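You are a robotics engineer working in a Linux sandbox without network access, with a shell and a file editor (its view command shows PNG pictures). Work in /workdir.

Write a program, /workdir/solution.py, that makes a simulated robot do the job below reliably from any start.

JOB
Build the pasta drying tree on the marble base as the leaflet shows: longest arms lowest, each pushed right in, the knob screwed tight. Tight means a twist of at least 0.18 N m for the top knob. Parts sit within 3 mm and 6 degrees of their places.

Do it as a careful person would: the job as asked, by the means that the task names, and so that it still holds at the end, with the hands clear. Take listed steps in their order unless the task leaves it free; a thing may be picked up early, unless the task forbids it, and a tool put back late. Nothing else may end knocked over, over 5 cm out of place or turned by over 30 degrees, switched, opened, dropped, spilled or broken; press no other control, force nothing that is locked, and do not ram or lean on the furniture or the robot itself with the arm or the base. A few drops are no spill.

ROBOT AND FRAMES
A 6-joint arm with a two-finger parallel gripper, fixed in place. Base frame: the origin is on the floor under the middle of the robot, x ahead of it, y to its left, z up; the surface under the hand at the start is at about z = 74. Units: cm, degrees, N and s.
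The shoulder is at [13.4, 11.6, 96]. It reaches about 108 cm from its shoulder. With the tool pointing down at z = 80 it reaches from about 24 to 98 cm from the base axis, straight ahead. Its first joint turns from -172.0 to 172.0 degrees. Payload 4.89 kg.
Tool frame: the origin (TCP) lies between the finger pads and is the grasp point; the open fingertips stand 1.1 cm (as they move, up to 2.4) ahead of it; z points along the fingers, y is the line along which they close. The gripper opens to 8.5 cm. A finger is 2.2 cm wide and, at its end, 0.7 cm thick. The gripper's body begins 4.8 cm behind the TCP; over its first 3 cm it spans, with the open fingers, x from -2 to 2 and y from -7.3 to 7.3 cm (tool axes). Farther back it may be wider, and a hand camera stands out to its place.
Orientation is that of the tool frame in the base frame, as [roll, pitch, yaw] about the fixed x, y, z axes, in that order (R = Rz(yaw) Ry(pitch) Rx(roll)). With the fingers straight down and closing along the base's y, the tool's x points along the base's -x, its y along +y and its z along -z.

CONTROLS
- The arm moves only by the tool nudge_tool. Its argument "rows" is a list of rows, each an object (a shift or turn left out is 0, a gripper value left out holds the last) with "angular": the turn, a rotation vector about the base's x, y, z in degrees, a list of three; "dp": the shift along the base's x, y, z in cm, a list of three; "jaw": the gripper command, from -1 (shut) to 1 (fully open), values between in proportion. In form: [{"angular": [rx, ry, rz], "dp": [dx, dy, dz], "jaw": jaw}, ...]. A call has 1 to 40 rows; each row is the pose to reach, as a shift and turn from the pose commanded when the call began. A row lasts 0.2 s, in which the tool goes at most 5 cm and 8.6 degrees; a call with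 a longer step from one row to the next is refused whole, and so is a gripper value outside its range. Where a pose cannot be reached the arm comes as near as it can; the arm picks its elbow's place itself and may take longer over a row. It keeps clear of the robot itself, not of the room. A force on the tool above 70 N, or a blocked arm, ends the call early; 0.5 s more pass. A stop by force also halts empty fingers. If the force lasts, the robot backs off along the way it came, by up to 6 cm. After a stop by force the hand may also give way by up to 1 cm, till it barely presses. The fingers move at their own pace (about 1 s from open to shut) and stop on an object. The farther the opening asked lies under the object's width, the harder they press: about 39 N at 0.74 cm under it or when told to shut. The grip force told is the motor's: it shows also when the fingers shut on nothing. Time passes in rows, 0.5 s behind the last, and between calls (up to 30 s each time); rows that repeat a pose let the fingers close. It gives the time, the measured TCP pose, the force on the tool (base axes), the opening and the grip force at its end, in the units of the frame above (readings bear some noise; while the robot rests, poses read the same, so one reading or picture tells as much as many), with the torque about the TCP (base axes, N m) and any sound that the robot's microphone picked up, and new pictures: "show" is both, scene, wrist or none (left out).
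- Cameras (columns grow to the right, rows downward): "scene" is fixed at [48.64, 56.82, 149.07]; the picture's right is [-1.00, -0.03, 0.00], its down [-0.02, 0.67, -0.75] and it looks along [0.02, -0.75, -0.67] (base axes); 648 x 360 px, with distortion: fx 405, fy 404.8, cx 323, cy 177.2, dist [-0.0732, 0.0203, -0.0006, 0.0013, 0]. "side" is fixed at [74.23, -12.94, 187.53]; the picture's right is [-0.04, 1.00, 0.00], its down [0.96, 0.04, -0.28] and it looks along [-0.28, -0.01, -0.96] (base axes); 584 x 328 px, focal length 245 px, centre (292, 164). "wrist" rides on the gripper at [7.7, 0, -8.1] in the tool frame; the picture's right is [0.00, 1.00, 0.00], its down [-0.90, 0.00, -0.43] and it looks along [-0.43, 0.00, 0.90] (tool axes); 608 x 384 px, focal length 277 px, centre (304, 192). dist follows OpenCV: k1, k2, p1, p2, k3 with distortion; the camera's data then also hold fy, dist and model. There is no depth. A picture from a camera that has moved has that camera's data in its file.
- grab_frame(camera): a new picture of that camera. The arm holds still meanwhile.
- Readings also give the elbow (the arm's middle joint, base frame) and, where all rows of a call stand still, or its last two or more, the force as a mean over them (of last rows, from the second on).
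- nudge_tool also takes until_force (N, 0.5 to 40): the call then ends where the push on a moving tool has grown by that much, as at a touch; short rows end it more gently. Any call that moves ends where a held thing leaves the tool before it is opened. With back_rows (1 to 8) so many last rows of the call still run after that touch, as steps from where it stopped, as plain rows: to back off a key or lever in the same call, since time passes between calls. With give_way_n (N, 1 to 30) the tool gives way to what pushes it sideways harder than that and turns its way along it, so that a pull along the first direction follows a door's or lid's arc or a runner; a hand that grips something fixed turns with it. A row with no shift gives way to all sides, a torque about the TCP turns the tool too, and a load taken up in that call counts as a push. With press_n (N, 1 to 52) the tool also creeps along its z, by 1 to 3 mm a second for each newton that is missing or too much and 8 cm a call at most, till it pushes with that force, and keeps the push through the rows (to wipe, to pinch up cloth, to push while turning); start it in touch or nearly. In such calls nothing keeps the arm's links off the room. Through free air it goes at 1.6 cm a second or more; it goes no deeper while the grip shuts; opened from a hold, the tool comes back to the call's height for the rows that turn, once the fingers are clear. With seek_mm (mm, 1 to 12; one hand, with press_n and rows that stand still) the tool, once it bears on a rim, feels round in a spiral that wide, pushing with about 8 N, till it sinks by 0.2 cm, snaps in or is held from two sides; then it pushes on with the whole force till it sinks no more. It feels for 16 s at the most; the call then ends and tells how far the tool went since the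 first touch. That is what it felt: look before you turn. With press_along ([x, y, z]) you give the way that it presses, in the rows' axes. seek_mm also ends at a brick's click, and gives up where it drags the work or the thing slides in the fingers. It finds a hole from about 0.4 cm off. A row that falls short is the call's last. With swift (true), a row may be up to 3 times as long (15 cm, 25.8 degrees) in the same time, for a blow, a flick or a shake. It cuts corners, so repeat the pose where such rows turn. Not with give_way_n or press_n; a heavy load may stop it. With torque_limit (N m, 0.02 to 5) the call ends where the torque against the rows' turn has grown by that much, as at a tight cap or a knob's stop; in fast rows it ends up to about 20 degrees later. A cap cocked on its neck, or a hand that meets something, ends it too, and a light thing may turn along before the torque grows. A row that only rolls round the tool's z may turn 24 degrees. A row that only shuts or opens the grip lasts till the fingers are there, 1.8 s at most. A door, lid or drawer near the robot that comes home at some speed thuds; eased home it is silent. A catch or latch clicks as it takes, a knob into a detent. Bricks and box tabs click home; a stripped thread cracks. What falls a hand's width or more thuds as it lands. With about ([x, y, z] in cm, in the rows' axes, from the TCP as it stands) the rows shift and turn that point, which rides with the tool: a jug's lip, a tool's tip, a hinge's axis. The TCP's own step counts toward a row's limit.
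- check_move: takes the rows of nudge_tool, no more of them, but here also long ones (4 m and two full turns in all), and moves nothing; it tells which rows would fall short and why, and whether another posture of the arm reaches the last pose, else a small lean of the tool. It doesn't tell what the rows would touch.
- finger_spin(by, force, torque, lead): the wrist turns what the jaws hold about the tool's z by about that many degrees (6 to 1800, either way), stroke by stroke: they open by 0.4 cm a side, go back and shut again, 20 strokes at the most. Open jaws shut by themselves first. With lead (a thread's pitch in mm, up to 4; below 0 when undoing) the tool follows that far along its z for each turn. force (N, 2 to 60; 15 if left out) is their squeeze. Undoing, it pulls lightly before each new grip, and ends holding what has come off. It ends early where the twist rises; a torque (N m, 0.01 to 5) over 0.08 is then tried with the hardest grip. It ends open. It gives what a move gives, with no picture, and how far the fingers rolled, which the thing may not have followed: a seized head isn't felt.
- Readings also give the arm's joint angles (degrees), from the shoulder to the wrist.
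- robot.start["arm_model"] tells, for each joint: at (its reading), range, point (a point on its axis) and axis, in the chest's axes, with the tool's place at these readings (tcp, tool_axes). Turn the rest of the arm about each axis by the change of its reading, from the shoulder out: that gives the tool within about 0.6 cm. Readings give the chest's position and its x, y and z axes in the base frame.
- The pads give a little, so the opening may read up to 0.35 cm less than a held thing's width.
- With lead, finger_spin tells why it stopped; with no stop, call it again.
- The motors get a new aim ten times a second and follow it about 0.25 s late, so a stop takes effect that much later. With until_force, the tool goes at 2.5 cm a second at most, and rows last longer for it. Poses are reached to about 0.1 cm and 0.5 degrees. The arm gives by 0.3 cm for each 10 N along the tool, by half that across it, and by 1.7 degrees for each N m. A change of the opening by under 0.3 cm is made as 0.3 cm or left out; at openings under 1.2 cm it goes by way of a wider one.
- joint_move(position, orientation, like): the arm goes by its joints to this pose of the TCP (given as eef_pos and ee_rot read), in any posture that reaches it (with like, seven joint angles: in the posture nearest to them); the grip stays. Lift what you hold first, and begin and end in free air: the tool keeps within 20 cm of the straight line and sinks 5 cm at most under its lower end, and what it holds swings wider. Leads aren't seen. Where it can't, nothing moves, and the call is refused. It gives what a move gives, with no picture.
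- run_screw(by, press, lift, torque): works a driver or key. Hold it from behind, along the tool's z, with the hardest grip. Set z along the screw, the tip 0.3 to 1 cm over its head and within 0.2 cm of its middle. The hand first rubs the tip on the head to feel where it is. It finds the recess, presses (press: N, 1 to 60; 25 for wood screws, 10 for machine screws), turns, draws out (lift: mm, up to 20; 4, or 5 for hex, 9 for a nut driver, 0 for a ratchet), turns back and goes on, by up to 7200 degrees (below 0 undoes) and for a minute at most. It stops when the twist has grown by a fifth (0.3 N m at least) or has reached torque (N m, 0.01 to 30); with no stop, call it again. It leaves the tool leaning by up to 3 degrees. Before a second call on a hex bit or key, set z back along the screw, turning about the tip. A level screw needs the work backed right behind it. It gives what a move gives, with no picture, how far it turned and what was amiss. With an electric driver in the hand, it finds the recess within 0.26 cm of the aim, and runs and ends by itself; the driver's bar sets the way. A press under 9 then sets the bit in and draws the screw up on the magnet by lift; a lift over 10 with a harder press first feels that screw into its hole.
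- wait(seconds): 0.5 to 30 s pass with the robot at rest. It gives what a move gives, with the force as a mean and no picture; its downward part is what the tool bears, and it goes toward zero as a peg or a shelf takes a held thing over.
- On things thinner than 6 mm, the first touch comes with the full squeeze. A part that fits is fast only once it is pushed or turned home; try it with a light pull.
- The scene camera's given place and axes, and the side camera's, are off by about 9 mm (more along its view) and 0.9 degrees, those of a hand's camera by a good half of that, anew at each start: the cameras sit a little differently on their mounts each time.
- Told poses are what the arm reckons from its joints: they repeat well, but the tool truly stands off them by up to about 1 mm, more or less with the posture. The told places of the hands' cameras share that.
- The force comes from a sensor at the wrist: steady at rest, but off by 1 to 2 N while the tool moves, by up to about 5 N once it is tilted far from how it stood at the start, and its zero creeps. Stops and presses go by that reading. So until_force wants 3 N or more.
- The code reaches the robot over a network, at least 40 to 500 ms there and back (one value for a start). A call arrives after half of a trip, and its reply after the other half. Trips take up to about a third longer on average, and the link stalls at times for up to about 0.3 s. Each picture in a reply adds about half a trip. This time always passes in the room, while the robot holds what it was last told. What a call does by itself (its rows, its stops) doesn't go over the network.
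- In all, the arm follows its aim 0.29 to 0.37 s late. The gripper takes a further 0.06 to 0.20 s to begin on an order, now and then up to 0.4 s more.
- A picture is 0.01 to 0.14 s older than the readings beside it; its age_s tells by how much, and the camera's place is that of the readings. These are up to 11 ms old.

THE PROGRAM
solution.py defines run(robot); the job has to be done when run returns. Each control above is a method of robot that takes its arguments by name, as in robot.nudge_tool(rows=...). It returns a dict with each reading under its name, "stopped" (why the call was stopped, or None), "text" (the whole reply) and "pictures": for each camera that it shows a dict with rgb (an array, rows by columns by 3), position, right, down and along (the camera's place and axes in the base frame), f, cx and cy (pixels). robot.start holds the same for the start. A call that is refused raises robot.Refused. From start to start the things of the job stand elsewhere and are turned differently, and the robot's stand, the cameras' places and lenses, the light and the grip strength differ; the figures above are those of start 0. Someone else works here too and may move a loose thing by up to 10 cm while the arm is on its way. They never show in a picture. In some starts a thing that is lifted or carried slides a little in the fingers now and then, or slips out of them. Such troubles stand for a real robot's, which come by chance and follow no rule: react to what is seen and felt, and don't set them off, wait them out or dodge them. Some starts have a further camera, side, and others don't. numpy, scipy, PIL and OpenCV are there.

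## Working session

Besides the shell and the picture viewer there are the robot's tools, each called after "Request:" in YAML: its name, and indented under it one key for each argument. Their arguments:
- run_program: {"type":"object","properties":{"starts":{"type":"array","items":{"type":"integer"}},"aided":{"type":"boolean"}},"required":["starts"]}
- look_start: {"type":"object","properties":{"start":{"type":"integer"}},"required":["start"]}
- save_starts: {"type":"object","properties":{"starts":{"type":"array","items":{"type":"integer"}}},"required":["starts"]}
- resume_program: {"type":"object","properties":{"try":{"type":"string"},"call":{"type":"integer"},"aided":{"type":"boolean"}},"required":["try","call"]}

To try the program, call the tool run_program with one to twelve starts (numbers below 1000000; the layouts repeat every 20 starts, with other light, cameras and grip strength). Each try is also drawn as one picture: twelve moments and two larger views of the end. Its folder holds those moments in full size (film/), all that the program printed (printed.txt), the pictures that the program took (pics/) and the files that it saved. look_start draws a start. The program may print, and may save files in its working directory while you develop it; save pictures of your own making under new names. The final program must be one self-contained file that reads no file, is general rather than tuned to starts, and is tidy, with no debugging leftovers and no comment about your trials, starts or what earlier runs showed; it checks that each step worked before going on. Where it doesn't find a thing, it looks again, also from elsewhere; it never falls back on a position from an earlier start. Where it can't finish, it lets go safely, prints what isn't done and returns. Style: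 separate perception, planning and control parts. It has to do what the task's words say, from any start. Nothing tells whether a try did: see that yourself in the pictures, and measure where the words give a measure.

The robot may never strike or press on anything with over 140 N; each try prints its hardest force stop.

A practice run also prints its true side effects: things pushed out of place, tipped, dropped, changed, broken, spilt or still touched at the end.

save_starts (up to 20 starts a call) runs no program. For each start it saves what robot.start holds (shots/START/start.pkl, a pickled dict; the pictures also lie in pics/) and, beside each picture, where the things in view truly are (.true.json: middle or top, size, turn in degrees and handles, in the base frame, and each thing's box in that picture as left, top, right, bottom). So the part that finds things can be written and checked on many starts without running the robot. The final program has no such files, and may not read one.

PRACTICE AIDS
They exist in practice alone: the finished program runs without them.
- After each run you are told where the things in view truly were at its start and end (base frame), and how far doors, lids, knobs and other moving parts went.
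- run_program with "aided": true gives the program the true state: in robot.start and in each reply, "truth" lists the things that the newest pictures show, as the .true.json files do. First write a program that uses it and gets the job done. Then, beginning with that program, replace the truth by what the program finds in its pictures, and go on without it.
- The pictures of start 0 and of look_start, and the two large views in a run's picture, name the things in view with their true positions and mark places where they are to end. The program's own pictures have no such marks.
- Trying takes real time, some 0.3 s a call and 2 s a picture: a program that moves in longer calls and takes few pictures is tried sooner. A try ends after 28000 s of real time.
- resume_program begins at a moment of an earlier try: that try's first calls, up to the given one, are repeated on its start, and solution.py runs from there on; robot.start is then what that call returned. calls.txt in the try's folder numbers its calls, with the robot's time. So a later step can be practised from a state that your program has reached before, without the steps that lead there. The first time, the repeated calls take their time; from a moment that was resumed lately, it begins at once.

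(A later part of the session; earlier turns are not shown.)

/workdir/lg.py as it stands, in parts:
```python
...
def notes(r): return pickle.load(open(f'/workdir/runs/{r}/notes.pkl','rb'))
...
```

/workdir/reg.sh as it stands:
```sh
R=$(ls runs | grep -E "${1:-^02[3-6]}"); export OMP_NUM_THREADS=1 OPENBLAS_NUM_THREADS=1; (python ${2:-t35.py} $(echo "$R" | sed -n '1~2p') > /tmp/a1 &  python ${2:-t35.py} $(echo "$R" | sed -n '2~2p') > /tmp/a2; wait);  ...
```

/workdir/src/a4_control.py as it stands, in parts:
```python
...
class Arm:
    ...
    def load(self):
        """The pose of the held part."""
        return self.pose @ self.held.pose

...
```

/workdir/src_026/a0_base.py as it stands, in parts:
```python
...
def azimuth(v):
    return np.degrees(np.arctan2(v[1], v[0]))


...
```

Request:
run_program:
  starts: [500,501,502,503,504,505,506,507,508,509,510,511]
  aided: true

```text
start 500: the program ran to its end; ended at 64 s after 32 calls; force stops 0; side effects: none; picture: runs/033_start500/film.png
truly, at the start (base frame, cm): marble base middle [57.3, -23.8, 88.0], turned -136.0 degrees; long sleeve middle [15.4, -61.5, 79.0], turned -179.0 degrees; pale hub middle [75.7, -11.9, 75.2], turned 151.0 degrees; long arm middle [77.2, 9.7, 76.1], turned -60.0 degrees; long arm middle [28.3, -35.0, 76.1], turned -18.0 degrees; long arm middle [66.1, 3.3, 76.1], turned -60.0 degrees; long arm middle [26.3, -41.1, 76.1], turned -18.0 degrees; short sleeve middle [23.6, -58.0, 75.8], turned 81.0 degrees; dark hub middle [51.0, -9.3, 75.2], turned -33.0 degrees; medium arm middle [71.6, 6.5, 76.1], turned -60.0 degrees; medium arm middle [24.3, -47.1, 76.1], turned -18.0 degrees; medium arm middle [29.4, -32.0, 76.1], turned -18.0 degrees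; medium arm middle [68.9, 4.9, 76.1], turned -60.0 degrees; short sleeve middle [62.0, -40.6, 75.8], turned 151.0 degrees; pale hub middle [94.3, -18.7, 75.2], turned -37.0 degrees; short arm middle [63.3, 1.7, 76.1], turned -60.0 degrees
truly, at the end (base frame, cm): marble base middle [57.3, -23.8, 88.0], turned -136.0 degrees; long sleeve middle [15.4, -61.5, 79.0], turned -179.0 degrees; pale hub middle [75.7, -11.9, 75.2], turned 151.0 degrees; long arm middle [77.2, 9.7, 76.1], turned -60.0 degrees; long arm middle [28.3, -35.0, 76.1], turned -18.0 degrees; long arm middle [66.1, 3.3, 76.1], turned -60.0 degrees; long arm middle [26.3, -41.1, 76.1], turned -18.0 degrees; short sleeve middle [23.6, -58.0, 75.8], turned 81.0 degrees; dark hub middle [51.0, -9.3, 75.2], turned -33.0 degrees; medium arm middle [71.6, 6.5, 76.1], turned -60.0 degrees; medium arm middle [24.3, -47.1, 76.1], turned -18.0 degrees; medium arm middle [29.4, -32.0, 76.1], turned -18.0 degrees; medium arm middle [68.9, 4.9, 76.1], turned -60.0 degrees; short sleeve middle [62.0, -40.6, 75.8], turned 151.0 degrees; pale hub middle [94.3, -18.7, 75.2], turned -37.0 degrees; short arm middle [63.3, 1.7, 76.1], turned -60.0 degrees
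19 1

start 501: the program ran to its end; ended at 63 s after 32 calls; force stops 0; side effects: none; picture: runs/033_start501/film.png
truly, at the start (base frame, cm): marble base middle [65.1, -32.1, 88.0], turned 149.0 degrees; long sleeve middle [31.0, -83.1, 79.0], turned 92.0 degrees; pale hub middle [90.6, -31.7, 75.2], turned 87.0 degrees; long arm middle [83.0, -2.0, 76.1], turned -41.0 degrees; long arm middle [38.1, -55.7, 76.1], turned -17.0 degrees; long arm middle [74.6, -11.6, 76.1], turned -41.0 degrees; long arm middle [36.2, -61.8, 76.1], turned -17.0 degrees; short sleeve middle [17.9, -65.2, 75.8], turned 139.0 degrees; dark hub middle [73.2, -47.1, 75.2], turned -13.0 degrees; medium arm middle [78.8, -6.8, 76.1], turned -41.0 degrees; medium arm middle [34.4, -67.9, 76.1], turned -17.0 degrees; medium arm middle [39.1, -52.6, 76.1], turned -17.0 degrees; medium arm middle [76.7, -9.2, 76.1], turned -41.0 degrees; short sleeve middle [57.6, -45.2, 75.8], turned 44.0 degrees; pale hub middle [90.0, 3.5, 75.2], turned -126.0 degrees; short arm middle [72.5, -14.0, 76.1], turned -41.0 degrees
truly, at the end (base frame, cm): marble base middle [65.1, -32.1, 88.0], turned 149.0 degrees; long sleeve middle [31.0, -83.1, 79.0], turned 92.0 degrees; pale hub middle [90.6, -31.7, 75.2], turned 87.0 degrees; long arm middle [83.0, -2.0, 76.1], turned -41.0 degrees; long arm middle [38.1, -55.7, 76.1], turned -17.0 degrees; long arm middle [74.6, -11.6, 76.1], turned -41.0 degrees; long arm middle [36.2, -61.8, 76.1], turned -17.0 degrees; short sleeve middle [17.9, -65.2, 75.8], turned 139.0 degrees; dark hub middle [73.2, -47.1, 75.2], turned -13.0 degrees; medium arm middle [78.8, -6.8, 76.1], turned -41.0 degrees; medium arm middle [34.4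, -67.9, 76.1], turned -17.0 degrees; medium arm middle [39.1, -52.6, 76.1], turned -17.0 degrees; medium arm middle [76.7, -9.2, 76.1], turned -41.0 degrees; short sleeve middle [57.6, -45.2, 75.8], turned 44.0 degrees; pale hub middle [90.0, 3.5, 75.2], turned -126.0 degrees; short arm middle [72.5, -14.0, 76.1], turned -41.0 degrees
19 1

start 502: the program ran to its end; ended at 121 s after 50 calls; force stops 0; side effects: none; picture: runs/033_start502/film.png
truly, at the start (base frame, cm): marble base middle [71.6, -30.3, 88.0], turned -135.0 degrees; long sleeve middle [46.4, -40.3, 79.0], turned -40.0 degrees; pale hub middle [108.6, -26.9, 75.2], turned 55.0 degrees; long arm middle [94.3, -7.5, 76.1], turned -56.0 degrees; long arm middle [36.7, -49.6, 76.1], turned -47.0 degrees; long arm middle [83.7, -14.7, 76.1], turned -56.0 degrees; long arm middle [32.0, -53.9, 76.1], turned -47.0 degrees; short sleeve middle [54.3, -37.6, 75.8], turned 22.0 degrees; dark hub middle [95.9, -33.4, 75.2], turned 108.0 degrees; medium arm middle [89.0, -11.1, 76.1], turned -56.0 degrees; medium arm middle [27.3, -58.3, 76.1], turned -47.0 degrees; medium arm middle [39.1, -47.4, 76.1], turned -47.0 degrees; medium arm middle [86.4, -12.9, 76.1], turned -56.0 degrees; short sleeve middle [40.4, -36.6, 75.8], turned -27.0 degrees; pale hub middle [97.8, 7.4, 75.2], turned 127.0 degrees; short arm middle [81.1, -16.5, 76.1], turned -56.0 degrees
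truly, at the end (base frame, cm): marble base middle [71.6, -30.3, 88.0], turned -135.0 degrees; long sleeve middle [46.4, -40.3, 79.0], turned -40.0 degrees; pale hub middle [108.6, -26.9, 75.2], turned 55.0 degrees; long arm middle [94.3, -7.5, 76.1], turned -56.0 degrees; long arm middle [36.7, -49.6, 76.1], turned -47.0 degrees; long arm middle [83.7, -14.7, 76.1], turned -56.0 degrees; long arm middle [32.0, -53.9, 76.1], turned -47.0 degrees; short sleeve middle [54.3, -37.6, 75.8], turned 22.0 degrees; dark hub middle [95.9, -33.4, 75.2], turned 108.0 degrees; medium arm middle [89.0, -11.1, 76.1], turned -56.0 degrees; medium arm middle [27.3, -58.3, 76.1], turned -47.0 degrees; medium arm middle [39.1, -47.4, 76.1], turned -47.0 degrees; medium arm middle [86.4, -12.9, 76.1], turned -56.0 degrees; short sleeve middle [40.4, -36.6, 75.8], turned -27.0 degrees; pale hub middle [97.8, 7.4, 75.2], turned 127.0 degrees; short arm middle [81.1, -16.5, 76.1], turned -56.0 degrees
19 2

start 503: the program ran to its end; ended at 67 s after 32 calls; force stops 0; side effects: none; picture: runs/033_start503/film.png
truly, at the start (base frame, cm): marble base middle [56.2, -53.2, 88.0], turned 145.0 degrees; long sleeve middle [13.7, -78.0, 79.0], turned 46.0 degrees; pale hub middle [60.4, -34.9, 75.2], turned 140.0 degrees; long arm middle [93.0, -20.2, 76.1], turned -61.0 degrees; long arm middle [31.9, -57.9, 76.1], turned -31.0 degrees; long arm middle [81.8, -26.4, 76.1], turned -61.0 degrees; long arm middle [28.5, -63.4, 76.1], turned -31.0 degrees; short sleeve middle [30.0, -87.7, 75.8], turned -58.0 degrees; dark hub middle [82.5, -50.7, 75.2], turned -37.0 degrees; medium arm middle [87.4, -23.3, 76.1], turned -61.0 degrees; medium arm middle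 [25.2, -68.9, 76.1], turned -31.0 degrees; medium arm middle [33.5, -55.2, 76.1], turned -31.0 degrees; medium arm middle [84.6, -24.9, 76.1], turned -61.0 degrees; short sleeve middle [22.2, -87.7, 75.8], turned 120.0 degrees; pale hub middle [93.4, -34.5, 75.2], turned -124.0 degrees; short arm middle [79.0, -27.9, 76.1], turned -61.0 degrees
truly, at the end (base frame, cm): marble base middle [56.2, -53.2, 88.0], turned 145.0 degrees; long sleeve middle [13.7, -78.0, 79.0], turned 46.0 degrees; pale hub middle [60.4, -34.9, 75.2], turned 140.0 degrees; long arm middle [93.0, -20.2, 76.1], turned -61.0 degrees; long arm middle [31.9, -57.9, 76.1], turned -31.0 degrees; long arm middle [81.8, -26.4, 76.1], turned -61.0 degrees; long arm middle [28.5, -63.4, 76.1], turned -31.0 degrees; short sleeve middle [30.0, -87.7, 75.8], turned -58.0 degrees; dark hub middle [82.5, -50.7, 75.2], turned -37.0 degrees; medium arm middle [87.4, -23.3, 76.1], turned -61.0 degrees; medium arm middle [25.2, -68.9, 76.1], turned -31.0 degrees; medium arm middle [33.5, -55.2, 76.1], turned -31.0 degrees; medium arm middle [84.6, -24.9, 76.1], turned -61.0 degrees; short sleeve middle [22.2, -87.7, 75.8], turned 120.0 degrees; pale hub middle [93.4, -34.5, 75.2], turned -124.0 degrees; short arm middle [79.0, -27.9, 76.1], turned -61.0 degrees
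19 1

start 504: the program ran to its end; ended at 65 s after 32 calls; force stops 0; side effects: none; picture: runs/033_start504/film.png
truly, at the start (base frame, cm): marble base middle [49.9, -26.9, 88.0], turned -123.0 degrees; long sleeve middle [37.1, -36.7, 79.0], turned 55.0 degrees; pale hub middle [56.3, -9.6, 75.2], turned 27.0 degrees; long arm middle [71.2, 9.0, 76.1], turned -47.0 degrees; long arm middle [26.7, -45.6, 76.1], turned -35.0 degrees; long arm middle [61.8, 0.3, 76.1], turned -47.0 degrees; long arm middle [23.0, -50.8, 76.1], turned -35.0 degrees; short sleeve middle [4.7, -53.2, 75.8], turned 134.0 degrees; dark hub middle [83.1, 1.8, 75.2], turned -174.0 degrees; medium arm middle [66.5, 4.7, 76.1], turned -47.0 degrees; medium arm middle [19.3, -56.1, 76.1], turned -35.0 degrees; medium arm middle [28.6, -43.0, 76.1], turned -35.0 degrees; medium arm middle [64.1, 2.5, 76.1], turned -47.0 degrees; short sleeve middle [30.8, -29.6, 75.8], turned -151.0 degrees; pale hub middle [76.2, 15.5, 75.2], turned -34.0 degrees; short arm middle [59.4, -1.8, 76.1], turned -47.0 degrees
truly, at the end (base frame, cm): marble base middle [49.9, -26.9, 88.0], turned -123.0 degrees; long sleeve middle [37.1, -36.7, 79.0], turned 55.0 degrees; pale hub middle [56.3, -9.6, 75.2], turned 27.0 degrees; long arm middle [71.2, 9.0, 76.1], turned -47.0 degrees; long arm middle [26.7, -45.6, 76.1], turned -35.0 degrees; long arm middle [61.8, 0.3, 76.1], turned -47.0 degrees; long arm middle [23.0, -50.8, 76.1], turned -35.0 degrees; short sleeve middle [4.7, -53.2, 75.8], turned 134.0 degrees; dark hub middle [83.1, 1.8, 75.2], turned -174.0 degrees; medium arm middle [66.5, 4.7, 76.1], turned -47.0 degrees; medium arm middle [19.3, -56.1, 76.1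], turned -35.0 degrees; medium arm middle [28.6, -43.0, 76.1], turned -35.0 degrees; medium arm middle [64.1, 2.5, 76.1], turned -47.0 degrees; short sleeve middle [30.8, -29.6, 75.8], turned -151.0 degrees; pale hub middle [76.2, 15.5, 75.2], turned -34.0 degrees; short arm middle [59.4, -1.8, 76.1], turned -47.0 degrees
19 1

start 505: the program ran to its end; ended at 66 s after 32 calls; force stops 0; side effects: none; picture: runs/033_start505/film.png
truly, at the start (base frame, cm): marble base middle [61.9, -34.2, 88.0], turned -146.0 degrees; long sleeve middle [41.4, -70.0, 79.0], turned 74.0 degrees; pale hub middle [71.8, -19.4, 75.2], turned 22.0 degrees; long arm middle [102.5, -8.4, 76.1], turned -73.0 degrees; long arm middle [42.3, -46.8, 76.1], turned -43.0 degrees; long arm middle [90.2, -12.0, 76.1], turned -73.0 degrees; long arm middle [38.0, -51.5, 76.1], turned -43.0 degrees; short sleeve middle [52.8, -59.9, 75.8], turned 114.0 degrees; dark hub middle [89.7, -29.3, 75.2], turned 165.0 degrees; medium arm middle [96.3, -10.2, 76.1], turned -73.0 degrees; medium arm middle [33.6, -56.3, 76.1], turned -43.0 degrees; medium arm middle [44.5, -44.5, 76.1], turned -43.0 degrees; medium arm middle [93.3, -11.1, 76.1], turned -73.0 degrees; short sleeve middle [70.6, -47.5, 75.8], turned -137.0 degrees; pale hub middle [109.5, 0.1, 75.2], turned 62.0 degrees; short arm middle [87.1, -12.9, 76.1], turned -73.0 degrees
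truly, at the end (base frame, cm): marble base middle [61.9, -34.2, 88.0], turned -146.0 degrees; long sleeve middle [41.4, -70.0, 79.0], turned 74.0 degrees; pale hub middle [71.8, -19.4, 75.2], turned 22.0 degrees; long arm middle [102.5, -8.4, 76.1], turned -73.0 degrees; long arm middle [42.3, -46.8, 76.1], turned -43.0 degrees; long arm middle [90.2, -12.0, 76.1], turned -73.0 degrees; long arm middle [38.0, -51.5, 76.1], turned -43.0 degrees; short sleeve middle [52.8, -59.9, 75.8], turned 114.0 degrees; dark hub middle [89.7, -29.3, 75.2], turned 165.0 degrees; medium arm middle [96.3, -10.2, 76.1], turned -73.0 degrees; medium arm middle [33.6, -56.3, 76.1], turned -43.0 degrees; medium arm middle [44.5, -44.5, 76.1], turned -43.0 degrees; medium arm middle [93.3, -11.1, 76.1], turned -73.0 degrees; short sleeve middle [70.6, -47.5, 75.8], turned -137.0 degrees; pale hub middle [109.5, 0.1, 75.2], turned 62.0 degrees; short arm middle [87.1, -12.9, 76.1], turned -73.0 degrees
19 1

start 506: the program ran to its end; ended at 67 s after 32 calls; force stops 0; side effects: none; picture: runs/033_start506/film.png
truly, at the start (base frame, cm): marble base middle [49.3, -45.4, 88.0], turned -41.0 degrees; long sleeve middle [35.2, -51.4, 79.0], turned -93.0 degrees; pale hub middle [65.3, -38.3, 75.2], turned -34.0 degrees; long arm middle [83.9, -22.4, 76.1], turned -62.0 degrees; long arm middle [30.3, -63.3, 76.1], turned -33.0 degrees; long arm middle [72.6, -28.4, 76.1], turned -62.0 degrees; long arm middle [26.8, -68.7, 76.1], turned -33.0 degrees; short sleeve middle [32.2, -83.5, 75.8], turned -77.0 degrees; dark hub middle [69.2, -47.6, 75.2], turned -10.0 degrees; medium arm middle [78.2, -25.4, 76.1], turned -62.0 degrees; medium arm middle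 [23.3, -74.0, 76.1], turned -33.0 degrees; medium arm middle [32.1, -60.7, 76.1], turned -33.0 degrees; medium arm middle [75.4, -26.9, 76.1], turned -62.0 degrees; short sleeve middle [24.3, -90.0, 75.8], turned 160.0 degrees; pale hub middle [100.7, -25.8, 75.2], turned 98.0 degrees; short arm middle [69.8, -29.9, 76.1], turned -62.0 degrees
truly, at the end (base frame, cm): marble base middle [49.3, -45.4, 88.0], turned -41.0 degrees; long sleeve middle [35.2, -51.4, 79.0], turned -93.0 degrees; pale hub middle [65.3, -38.3, 75.2], turned -34.0 degrees; long arm middle [83.9, -22.4, 76.1], turned -62.0 degrees; long arm middle [30.3, -63.3, 76.1], turned -33.0 degrees; long arm middle [72.6, -28.4, 76.1], turned -62.0 degrees; long arm middle [26.8, -68.7, 76.1], turned -33.0 degrees; short sleeve middle [32.2, -83.5, 75.8], turned -77.0 degrees; dark hub middle [69.2, -47.6, 75.2], turned -10.0 degrees; medium arm middle [78.2, -25.4, 76.1], turned -62.0 degrees; medium arm middle [23.3, -74.0, 76.1], turned -33.0 degrees; medium arm middle [32.1, -60.7, 76.1], turned -33.0 degrees; medium arm middle [75.4, -26.9, 76.1], turned -62.0 degrees; short sleeve middle [24.3, -90.0, 75.8], turned 160.0 degrees; pale hub middle [100.7, -25.8, 75.2], turned 98.0 degrees; short arm middle [69.8, -29.9, 76.1], turned -62.0 degrees
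19 1

start 507: the program ran to its end; ended at 65 s after 32 calls; force stops 0; side effects: none; picture: runs/033_start507/film.png
truly, at the start (base frame, cm): marble base middle [49.6, -38.1, 88.0], turned 33.0 degrees; long sleeve middle [30.0, -75.1, 79.0], turned 71.0 degrees; pale hub middle [68.7, -23.8, 75.2], turned -95.0 degrees; long arm middle [83.3, -3.1, 76.1], turned -37.0 degrees; long arm middle [32.6, -48.2, 76.1], turned -40.0 degrees; long arm middle [75.5, -13.2, 76.1], turned -37.0 degrees; long arm middle [28.6, -53.2, 76.1], turned -40.0 degrees; short sleeve middle [35.9, -65.6, 75.8], turned -156.0 degrees; dark hub middle [68.3, -50.0, 75.2], turned 41.0 degrees; medium arm middle [79.4, -8.2, 76.1], turned -37.0 degrees; medium arm middle [24.5, -58.1, 76.1], turned -40.0 degrees; medium arm middle [34.7, -45.8, 76.1], turned -40.0 degrees; medium arm middle [77.5, -10.7, 76.1], turned -37.0 degrees; short sleeve middle [17.4, -63.5, 75.8], turned 151.0 degrees; pale hub middle [82.2, -43.1, 75.2], turned 46.0 degrees; short arm middle [73.6, -15.8, 76.1], turned -37.0 degrees
truly, at the end (base frame, cm): marble base middle [49.6, -38.1, 88.0], turned 33.0 degrees; long sleeve middle [30.0, -75.1, 79.0], turned 71.0 degrees; pale hub middle [68.7, -23.8, 75.2], turned -95.0 degrees; long arm middle [83.3, -3.1, 76.1], turned -37.0 degrees; long arm middle [32.6, -48.2, 76.1], turned -40.0 degrees; long arm middle [75.5, -13.2, 76.1], turned -37.0 degrees; long arm middle [28.6, -53.2, 76.1], turned -40.0 degrees; short sleeve middle [35.9, -65.6, 75.8], turned -156.0 degrees; dark hub middle [68.3, -50.0, 75.2], turned 41.0 degrees; medium arm middle [79.4, -8.2, 76.1], turned -37.0 degrees; medium arm middle [24.5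, -58.1, 76.1], turned -40.0 degrees; medium arm middle [34.7, -45.8, 76.1], turned -40.0 degrees; medium arm middle [77.5, -10.7, 76.1], turned -37.0 degrees; short sleeve middle [17.4, -63.5, 75.8], turned 151.0 degrees; pale hub middle [82.2, -43.1, 75.2], turned 46.0 degrees; short arm middle [73.6, -15.8, 76.1], turned -37.0 degrees
19 1

start 508: the program ran to its end; ended at 61 s after 32 calls; force stops 0; side effects: none; picture: runs/033_start508/film.png
truly, at the start (base frame, cm): marble base middle [49.8, -35.8, 88.0], turned -148.0 degrees; long sleeve middle [33.3, -67.1, 79.0], turned 144.0 degrees; pale hub middle [75.0, -29.8, 75.2], turned -8.0 degrees; long arm middle [86.6, -1.7, 76.1], turned -56.0 degrees; long arm middle [28.1, -50.0, 76.1], turned -41.0 degrees; long arm middle [75.9, -8.8, 76.1], turned -56.0 degrees; long arm middle [24.0, -54.9, 76.1], turned -41.0 degrees; short sleeve middle [44.6, -62.1, 75.8], turned -26.0 degrees; dark hub middle [64.4, -21.2, 75.2], turned 54.0 degrees; medium arm middle [81.2, -5.3, 76.1], turned -56.0 degrees; medium arm middle [19.8, -59.7, 76.1], turned -41.0 degrees; medium arm middle [30.2, -47.6, 76.1], turned -41.0 degrees; medium arm middle [78.6, -7.1, 76.1], turned -56.0 degrees; short sleeve middle [58.1, -48.9, 75.8], turned 133.0 degrees; pale hub middle [86.8, -25.2, 75.2], turned 176.0 degrees; short arm middle [73.3, -10.6, 76.1], turned -56.0 degrees
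truly, at the end (base frame, cm): marble base middle [49.8, -35.8, 88.0], turned -148.0 degrees; long sleeve middle [33.3, -67.1, 79.0], turned 144.0 degrees; pale hub middle [75.0, -29.8, 75.2], turned -8.0 degrees; long arm middle [86.6, -1.7, 76.1], turned -56.0 degrees; long arm middle [28.1, -50.0, 76.1], turned -41.0 degrees; long arm middle [75.9, -8.8, 76.1], turned -56.0 degrees; long arm middle [24.0, -54.9, 76.1], turned -41.0 degrees; short sleeve middle [44.6, -62.1, 75.8], turned -26.0 degrees; dark hub middle [64.4, -21.2, 75.2], turned 54.0 degrees; medium arm middle [81.2, -5.3, 76.1], turned -56.0 degrees; medium arm middle [19.8, -59.7, 76.1], turned -41.0 degrees; medium arm middle [30.2, -47.6, 76.1], turned -41.0 degrees; medium arm middle [78.6, -7.1, 76.1], turned -56.0 degrees; short sleeve middle [58.1, -48.9, 75.8], turned 133.0 degrees; pale hub middle [86.8, -25.2, 75.2], turned 176.0 degrees; short arm middle [73.3, -10.6, 76.1], turned -56.0 degrees
19 1

start 509: the program ran to its end; ended at 71 s after 32 calls; force stops 0; side effects: none; picture: runs/033_start509/film.png
truly, at the start (base frame, cm): marble base middle [59.5, -39.4, 88.0], turned 124.0 degrees; long sleeve middle [12.8, -71.3, 79.0], turned -53.0 degrees; pale hub middle [44.6, -31.3, 75.2], turned -152.0 degrees; long arm middle [80.6, -4.2, 76.1], turned -46.0 degrees; long arm middle [31.5, -54.9, 76.1], turned -49.0 degrees; long arm middle [71.4, -13.1, 76.1], turned -46.0 degrees; long arm middle [26.7, -59.1, 76.1], turned -49.0 degrees; short sleeve middle [44.4, -55.8, 75.8], turned 175.0 degrees; dark hub middle [79.6, -23.6, 75.2], turned -123.0 degrees; medium arm middle [76.0, -8.7, 76.1], turned -46.0 degrees; medium arm middle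 [21.8, -63.3, 76.1], turned -49.0 degrees; medium arm middle [33.9, -52.8, 76.1], turned -49.0 degrees; medium arm middle [73.7, -10.9, 76.1], turned -46.0 degrees; short sleeve middle [36.6, -38.2, 75.8], turned -66.0 degrees; pale hub middle [73.6, -30.9, 75.2], turned -75.0 degrees; short arm middle [69.1, -15.3, 76.1], turned -46.0 degrees
truly, at the end (base frame, cm): marble base middle [59.5, -39.4, 88.0], turned 124.0 degrees; long sleeve middle [12.8, -71.3, 79.0], turned -53.0 degrees; pale hub middle [44.6, -31.3, 75.2], turned -152.0 degrees; long arm middle [80.6, -4.2, 76.1], turned -46.0 degrees; long arm middle [31.5, -54.9, 76.1], turned -49.0 degrees; long arm middle [71.4, -13.1, 76.1], turned -46.0 degrees; long arm middle [26.7, -59.1, 76.1], turned -49.0 degrees; short sleeve middle [44.4, -55.8, 75.8], turned 175.0 degrees; dark hub middle [79.6, -23.6, 75.2], turned -123.0 degrees; medium arm middle [76.0, -8.7, 76.1], turned -46.0 degrees; medium arm middle [21.8, -63.3, 76.1], turned -49.0 degrees; medium arm middle [33.9, -52.8, 76.1], turned -49.0 degrees; medium arm middle [73.7, -10.9, 76.1], turned -46.0 degrees; short sleeve middle [36.6, -38.2, 75.8], turned -66.0 degrees; pale hub middle [73.6, -30.9, 75.2], turned -75.0 degrees; short arm middle [69.1, -15.3, 76.1], turned -46.0 degrees
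19 1

start 510: the program ran to its end; ended at 70 s after 32 calls; force stops 0; side effects: none; picture: runs/033_start510/film.png
truly, at the start (base frame, cm): marble base middle [52.4, -46.9, 88.0], turned -29.0 degrees; long sleeve middle [34.1, -50.3, 79.0], turned -130.0 degrees; pale hub middle [79.3, -59.3, 75.2], turned -155.0 degrees; long arm middle [88.5, -8.9, 76.1], turned -37.0 degrees; long arm middle [31.7, -62.9, 76.1], turned -32.0 degrees; long arm middle [80.7, -19.1, 76.1], turned -37.0 degrees; long arm middle [28.2, -68.3, 76.1], turned -32.0 degrees; short sleeve middle [48.4, -65.9, 75.8], turned -158.0 degrees; dark hub middle [67.9, -29.4, 75.2], turned -180.0 degrees; medium arm middle [84.6, -14.0, 76.1], turned -37.0 degrees; medium arm middle [24.8, -73.7, 76.1], turned -32.0 degrees; medium arm middle [33.4, -60.2, 76.1], turned -32.0 degrees; medium arm middle [82.7, -16.5, 76.1], turned -37.0 degrees; short sleeve middle [38.1, -79.9, 75.8], turned -61.0 degrees; pale hub middle [88.6, -31.1, 75.2], turned 75.0 degrees; short arm middle [78.8, -21.6, 76.1], turned -37.0 degrees
truly, at the end (base frame, cm): marble base middle [52.4, -46.9, 88.0], turned -29.0 degrees; long sleeve middle [34.1, -50.3, 79.0], turned -130.0 degrees; pale hub middle [79.3, -59.3, 75.2], turned -155.0 degrees; long arm middle [88.5, -8.9, 76.1], turned -37.0 degrees; long arm middle [31.7, -62.9, 76.1], turned -32.0 degrees; long arm middle [80.7, -19.1, 76.1], turned -37.0 degrees; long arm middle [28.2, -68.3, 76.1], turned -32.0 degrees; short sleeve middle [48.4, -65.9, 75.8], turned -158.0 degrees; dark hub middle [67.9, -29.4, 75.2], turned -180.0 degrees; medium arm middle [84.6, -14.0, 76.1], turned -37.0 degrees; medium arm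 middle [24.8, -73.7, 76.1], turned -32.0 degrees; medium arm middle [33.4, -60.2, 76.1], turned -32.0 degrees; medium arm middle [82.7, -16.5, 76.1], turned -37.0 degrees; short sleeve middle [38.1, -79.9, 75.8], turned -61.0 degrees; pale hub middle [88.6, -31.1, 75.2], turned 75.0 degrees; short arm middle [78.8, -21.6, 76.1], turned -37.0 degrees
19 1

start 511: the program ran to its end; ended at 123 s after 50 calls; force stops 0; side effects: none; picture: runs/033_start511/film.png
truly, at the start (base frame, cm): marble base middle [65.7, -29.8, 88.0], turned 46.0 degrees; long sleeve middle [56.0, -38.4, 79.0], turned 72.0 degrees; pale hub middle [90.6, -24.1, 75.2], turned 146.0 degrees; long arm middle [80.8, -3.9, 76.1], turned -19.0 degrees; long arm middle [40.3, -51.5, 76.1], turned -50.0 degrees; long arm middle [76.7, -16.1, 76.1], turned -19.0 degrees; long arm middle [35.4, -55.6, 76.1], turned -50.0 degrees; short sleeve middle [45.6, -41.7, 75.8], turned 175.0 degrees; dark hub middle [82.9, -42.8, 75.2], turned 66.0 degrees; medium arm middle [78.8, -10.0, 76.1], turned -19.0 degrees; medium arm middle [30.5, -59.7, 76.1], turned -50.0 degrees; medium arm middle [42.7, -49.4, 76.1], turned -50.0 degrees; medium arm middle [77.8, -13.0, 76.1], turned -19.0 degrees; short sleeve middle [75.5, -39.4, 75.8], turned 120.0 degrees; pale hub middle [105.5, -1.0, 75.2], turned 7.0 degrees; short arm middle [75.7, -19.1, 76.1], turned -19.0 degrees
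truly, at the end (base frame, cm): marble base middle [65.7, -29.8, 88.0], turned 46.0 degrees; long sleeve middle [56.0, -38.4, 79.0], turned 72.0 degrees; pale hub middle [90.6, -24.1, 75.2], turned 146.0 degrees; long arm middle [80.8, -3.9, 76.1], turned -19.0 degrees; long arm middle [40.3, -51.5, 76.1], turned -50.0 degrees; long arm middle [76.7, -16.1, 76.1], turned -19.0 degrees; long arm middle [35.4, -55.6, 76.1], turned -50.0 degrees; short sleeve middle [45.6, -41.7, 75.8], turned 175.0 degrees; dark hub middle [82.9, -42.8, 75.2], turned 66.0 degrees; medium arm middle [78.8, -10.0, 76.1], turned -19.0 degrees; medium arm middle [30.5, -59.7, 76.1], turned -50.0 degrees; medium arm middle [42.7, -49.4, 76.1], turned -50.0 degrees; medium arm middle [77.8, -13.0, 76.1], turned -19.0 degrees; short sleeve middle [75.5, -39.4, 75.8], turned 120.0 degrees; pale hub middle [105.5, -1.0, 75.2], turned 7.0 degrees; short arm middle [75.7, -19.1, 76.1], turned -19.0 degrees
19 2
```

```bash
cd /workdir && cat > t48.py <<'E'
# final site of survey runs against GT
from t13 import *
GT=pickle.load(open('gt.pkl','rb'))
for r in sorted(os.listdir('runs')):
    if not r.startswith(sys.argv[1]): continue
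    N=notes(r);f=[x[3] for x in N if x[1] in('find_parts','find_fallen')];s=int(r.split('start')[1])%20
    out=[]
    for ff in f:
        bad=[p[1] for p in ff if not any(p[1]==n and np.linalg.norm(p[2][:3,3]-q[:3,3])<.6 for n,q in GT[s])]
        miss=[n for n,q in GT[s] if not any(p[1]==n and np.linalg.norm(p[2][:3,3]-q[:3,3])<.6 for p in ff)]
        out.append((len(ff),bad,miss))
    site=[x[3]['site'] for x in N if x[1]=='>take_stock'][-1];T=site['table'][1]
    print(r[-3:],out,np.round(T[:2,3],1),round(float(azimuth(T[:3,0])),1))
E
python t48.py 033; python t48.py 023 | cut -c1-20,100-400 | awk '{print $1, $(NF-2),$(NF-1),$NF}'; bash reg.sh '^033_start5(02|11)' t35.py
```

```text
500 [(19, [], [])] [ 59.3 -29.5] -45.5
501 [(19, [], [])] [ 66.3 -43.7] -44.2
502 [(18, [], ['medium arm']), (18, [], ['medium arm']), (19, ['medium arm'], ['medium arm'])] [ 69.8 -39.9] -45.1
503 [(19, [], [])] [ 63.  -54.1] -44.4
504 [(19, [], [])] [ 55.6 -33.3] -45.2
505 [(19, [], [])] [ 76.8 -39.8] -44.8
506 [(19, [], [])] [ 62.7 -54. ] -45.1
507 [(19, [], [])] [ 59.2 -43.2] -44.8
508 [(19, [], [])] [ 62.9 -39.8] -45.2
509 [(19, [], [])] [ 58.8 -43.7] -44.9
510 [(19, [], [])] [ 66.2 -50.8] -45.1
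511 [(18, [], ['medium arm']), (18, [], ['medium arm']), (19, [], [])] [ 69.7 -40. ] -44.7
200 [], [])] [
201 [], [])] [
202 69.9 -39.7] -45.5
203 [], [])] [
204 [], [])] [
205 sleeve', 'medium a
206 [], [])] [
207 [], [])] [
208 [], [])] [
209 [], [])] [
502 18 18 | medium  m1.22 s0.82 o0.81 | knob m1.32 s0.93 o0.86 | F medium  m1.19 s0.86 o0.75 | free -
511 18 18 | medium  m1.29 s0.94 o0.82 | knob m1.30 s0.95 o0.82 | F short a m1.14 s0.91 o0.69 | free -
```

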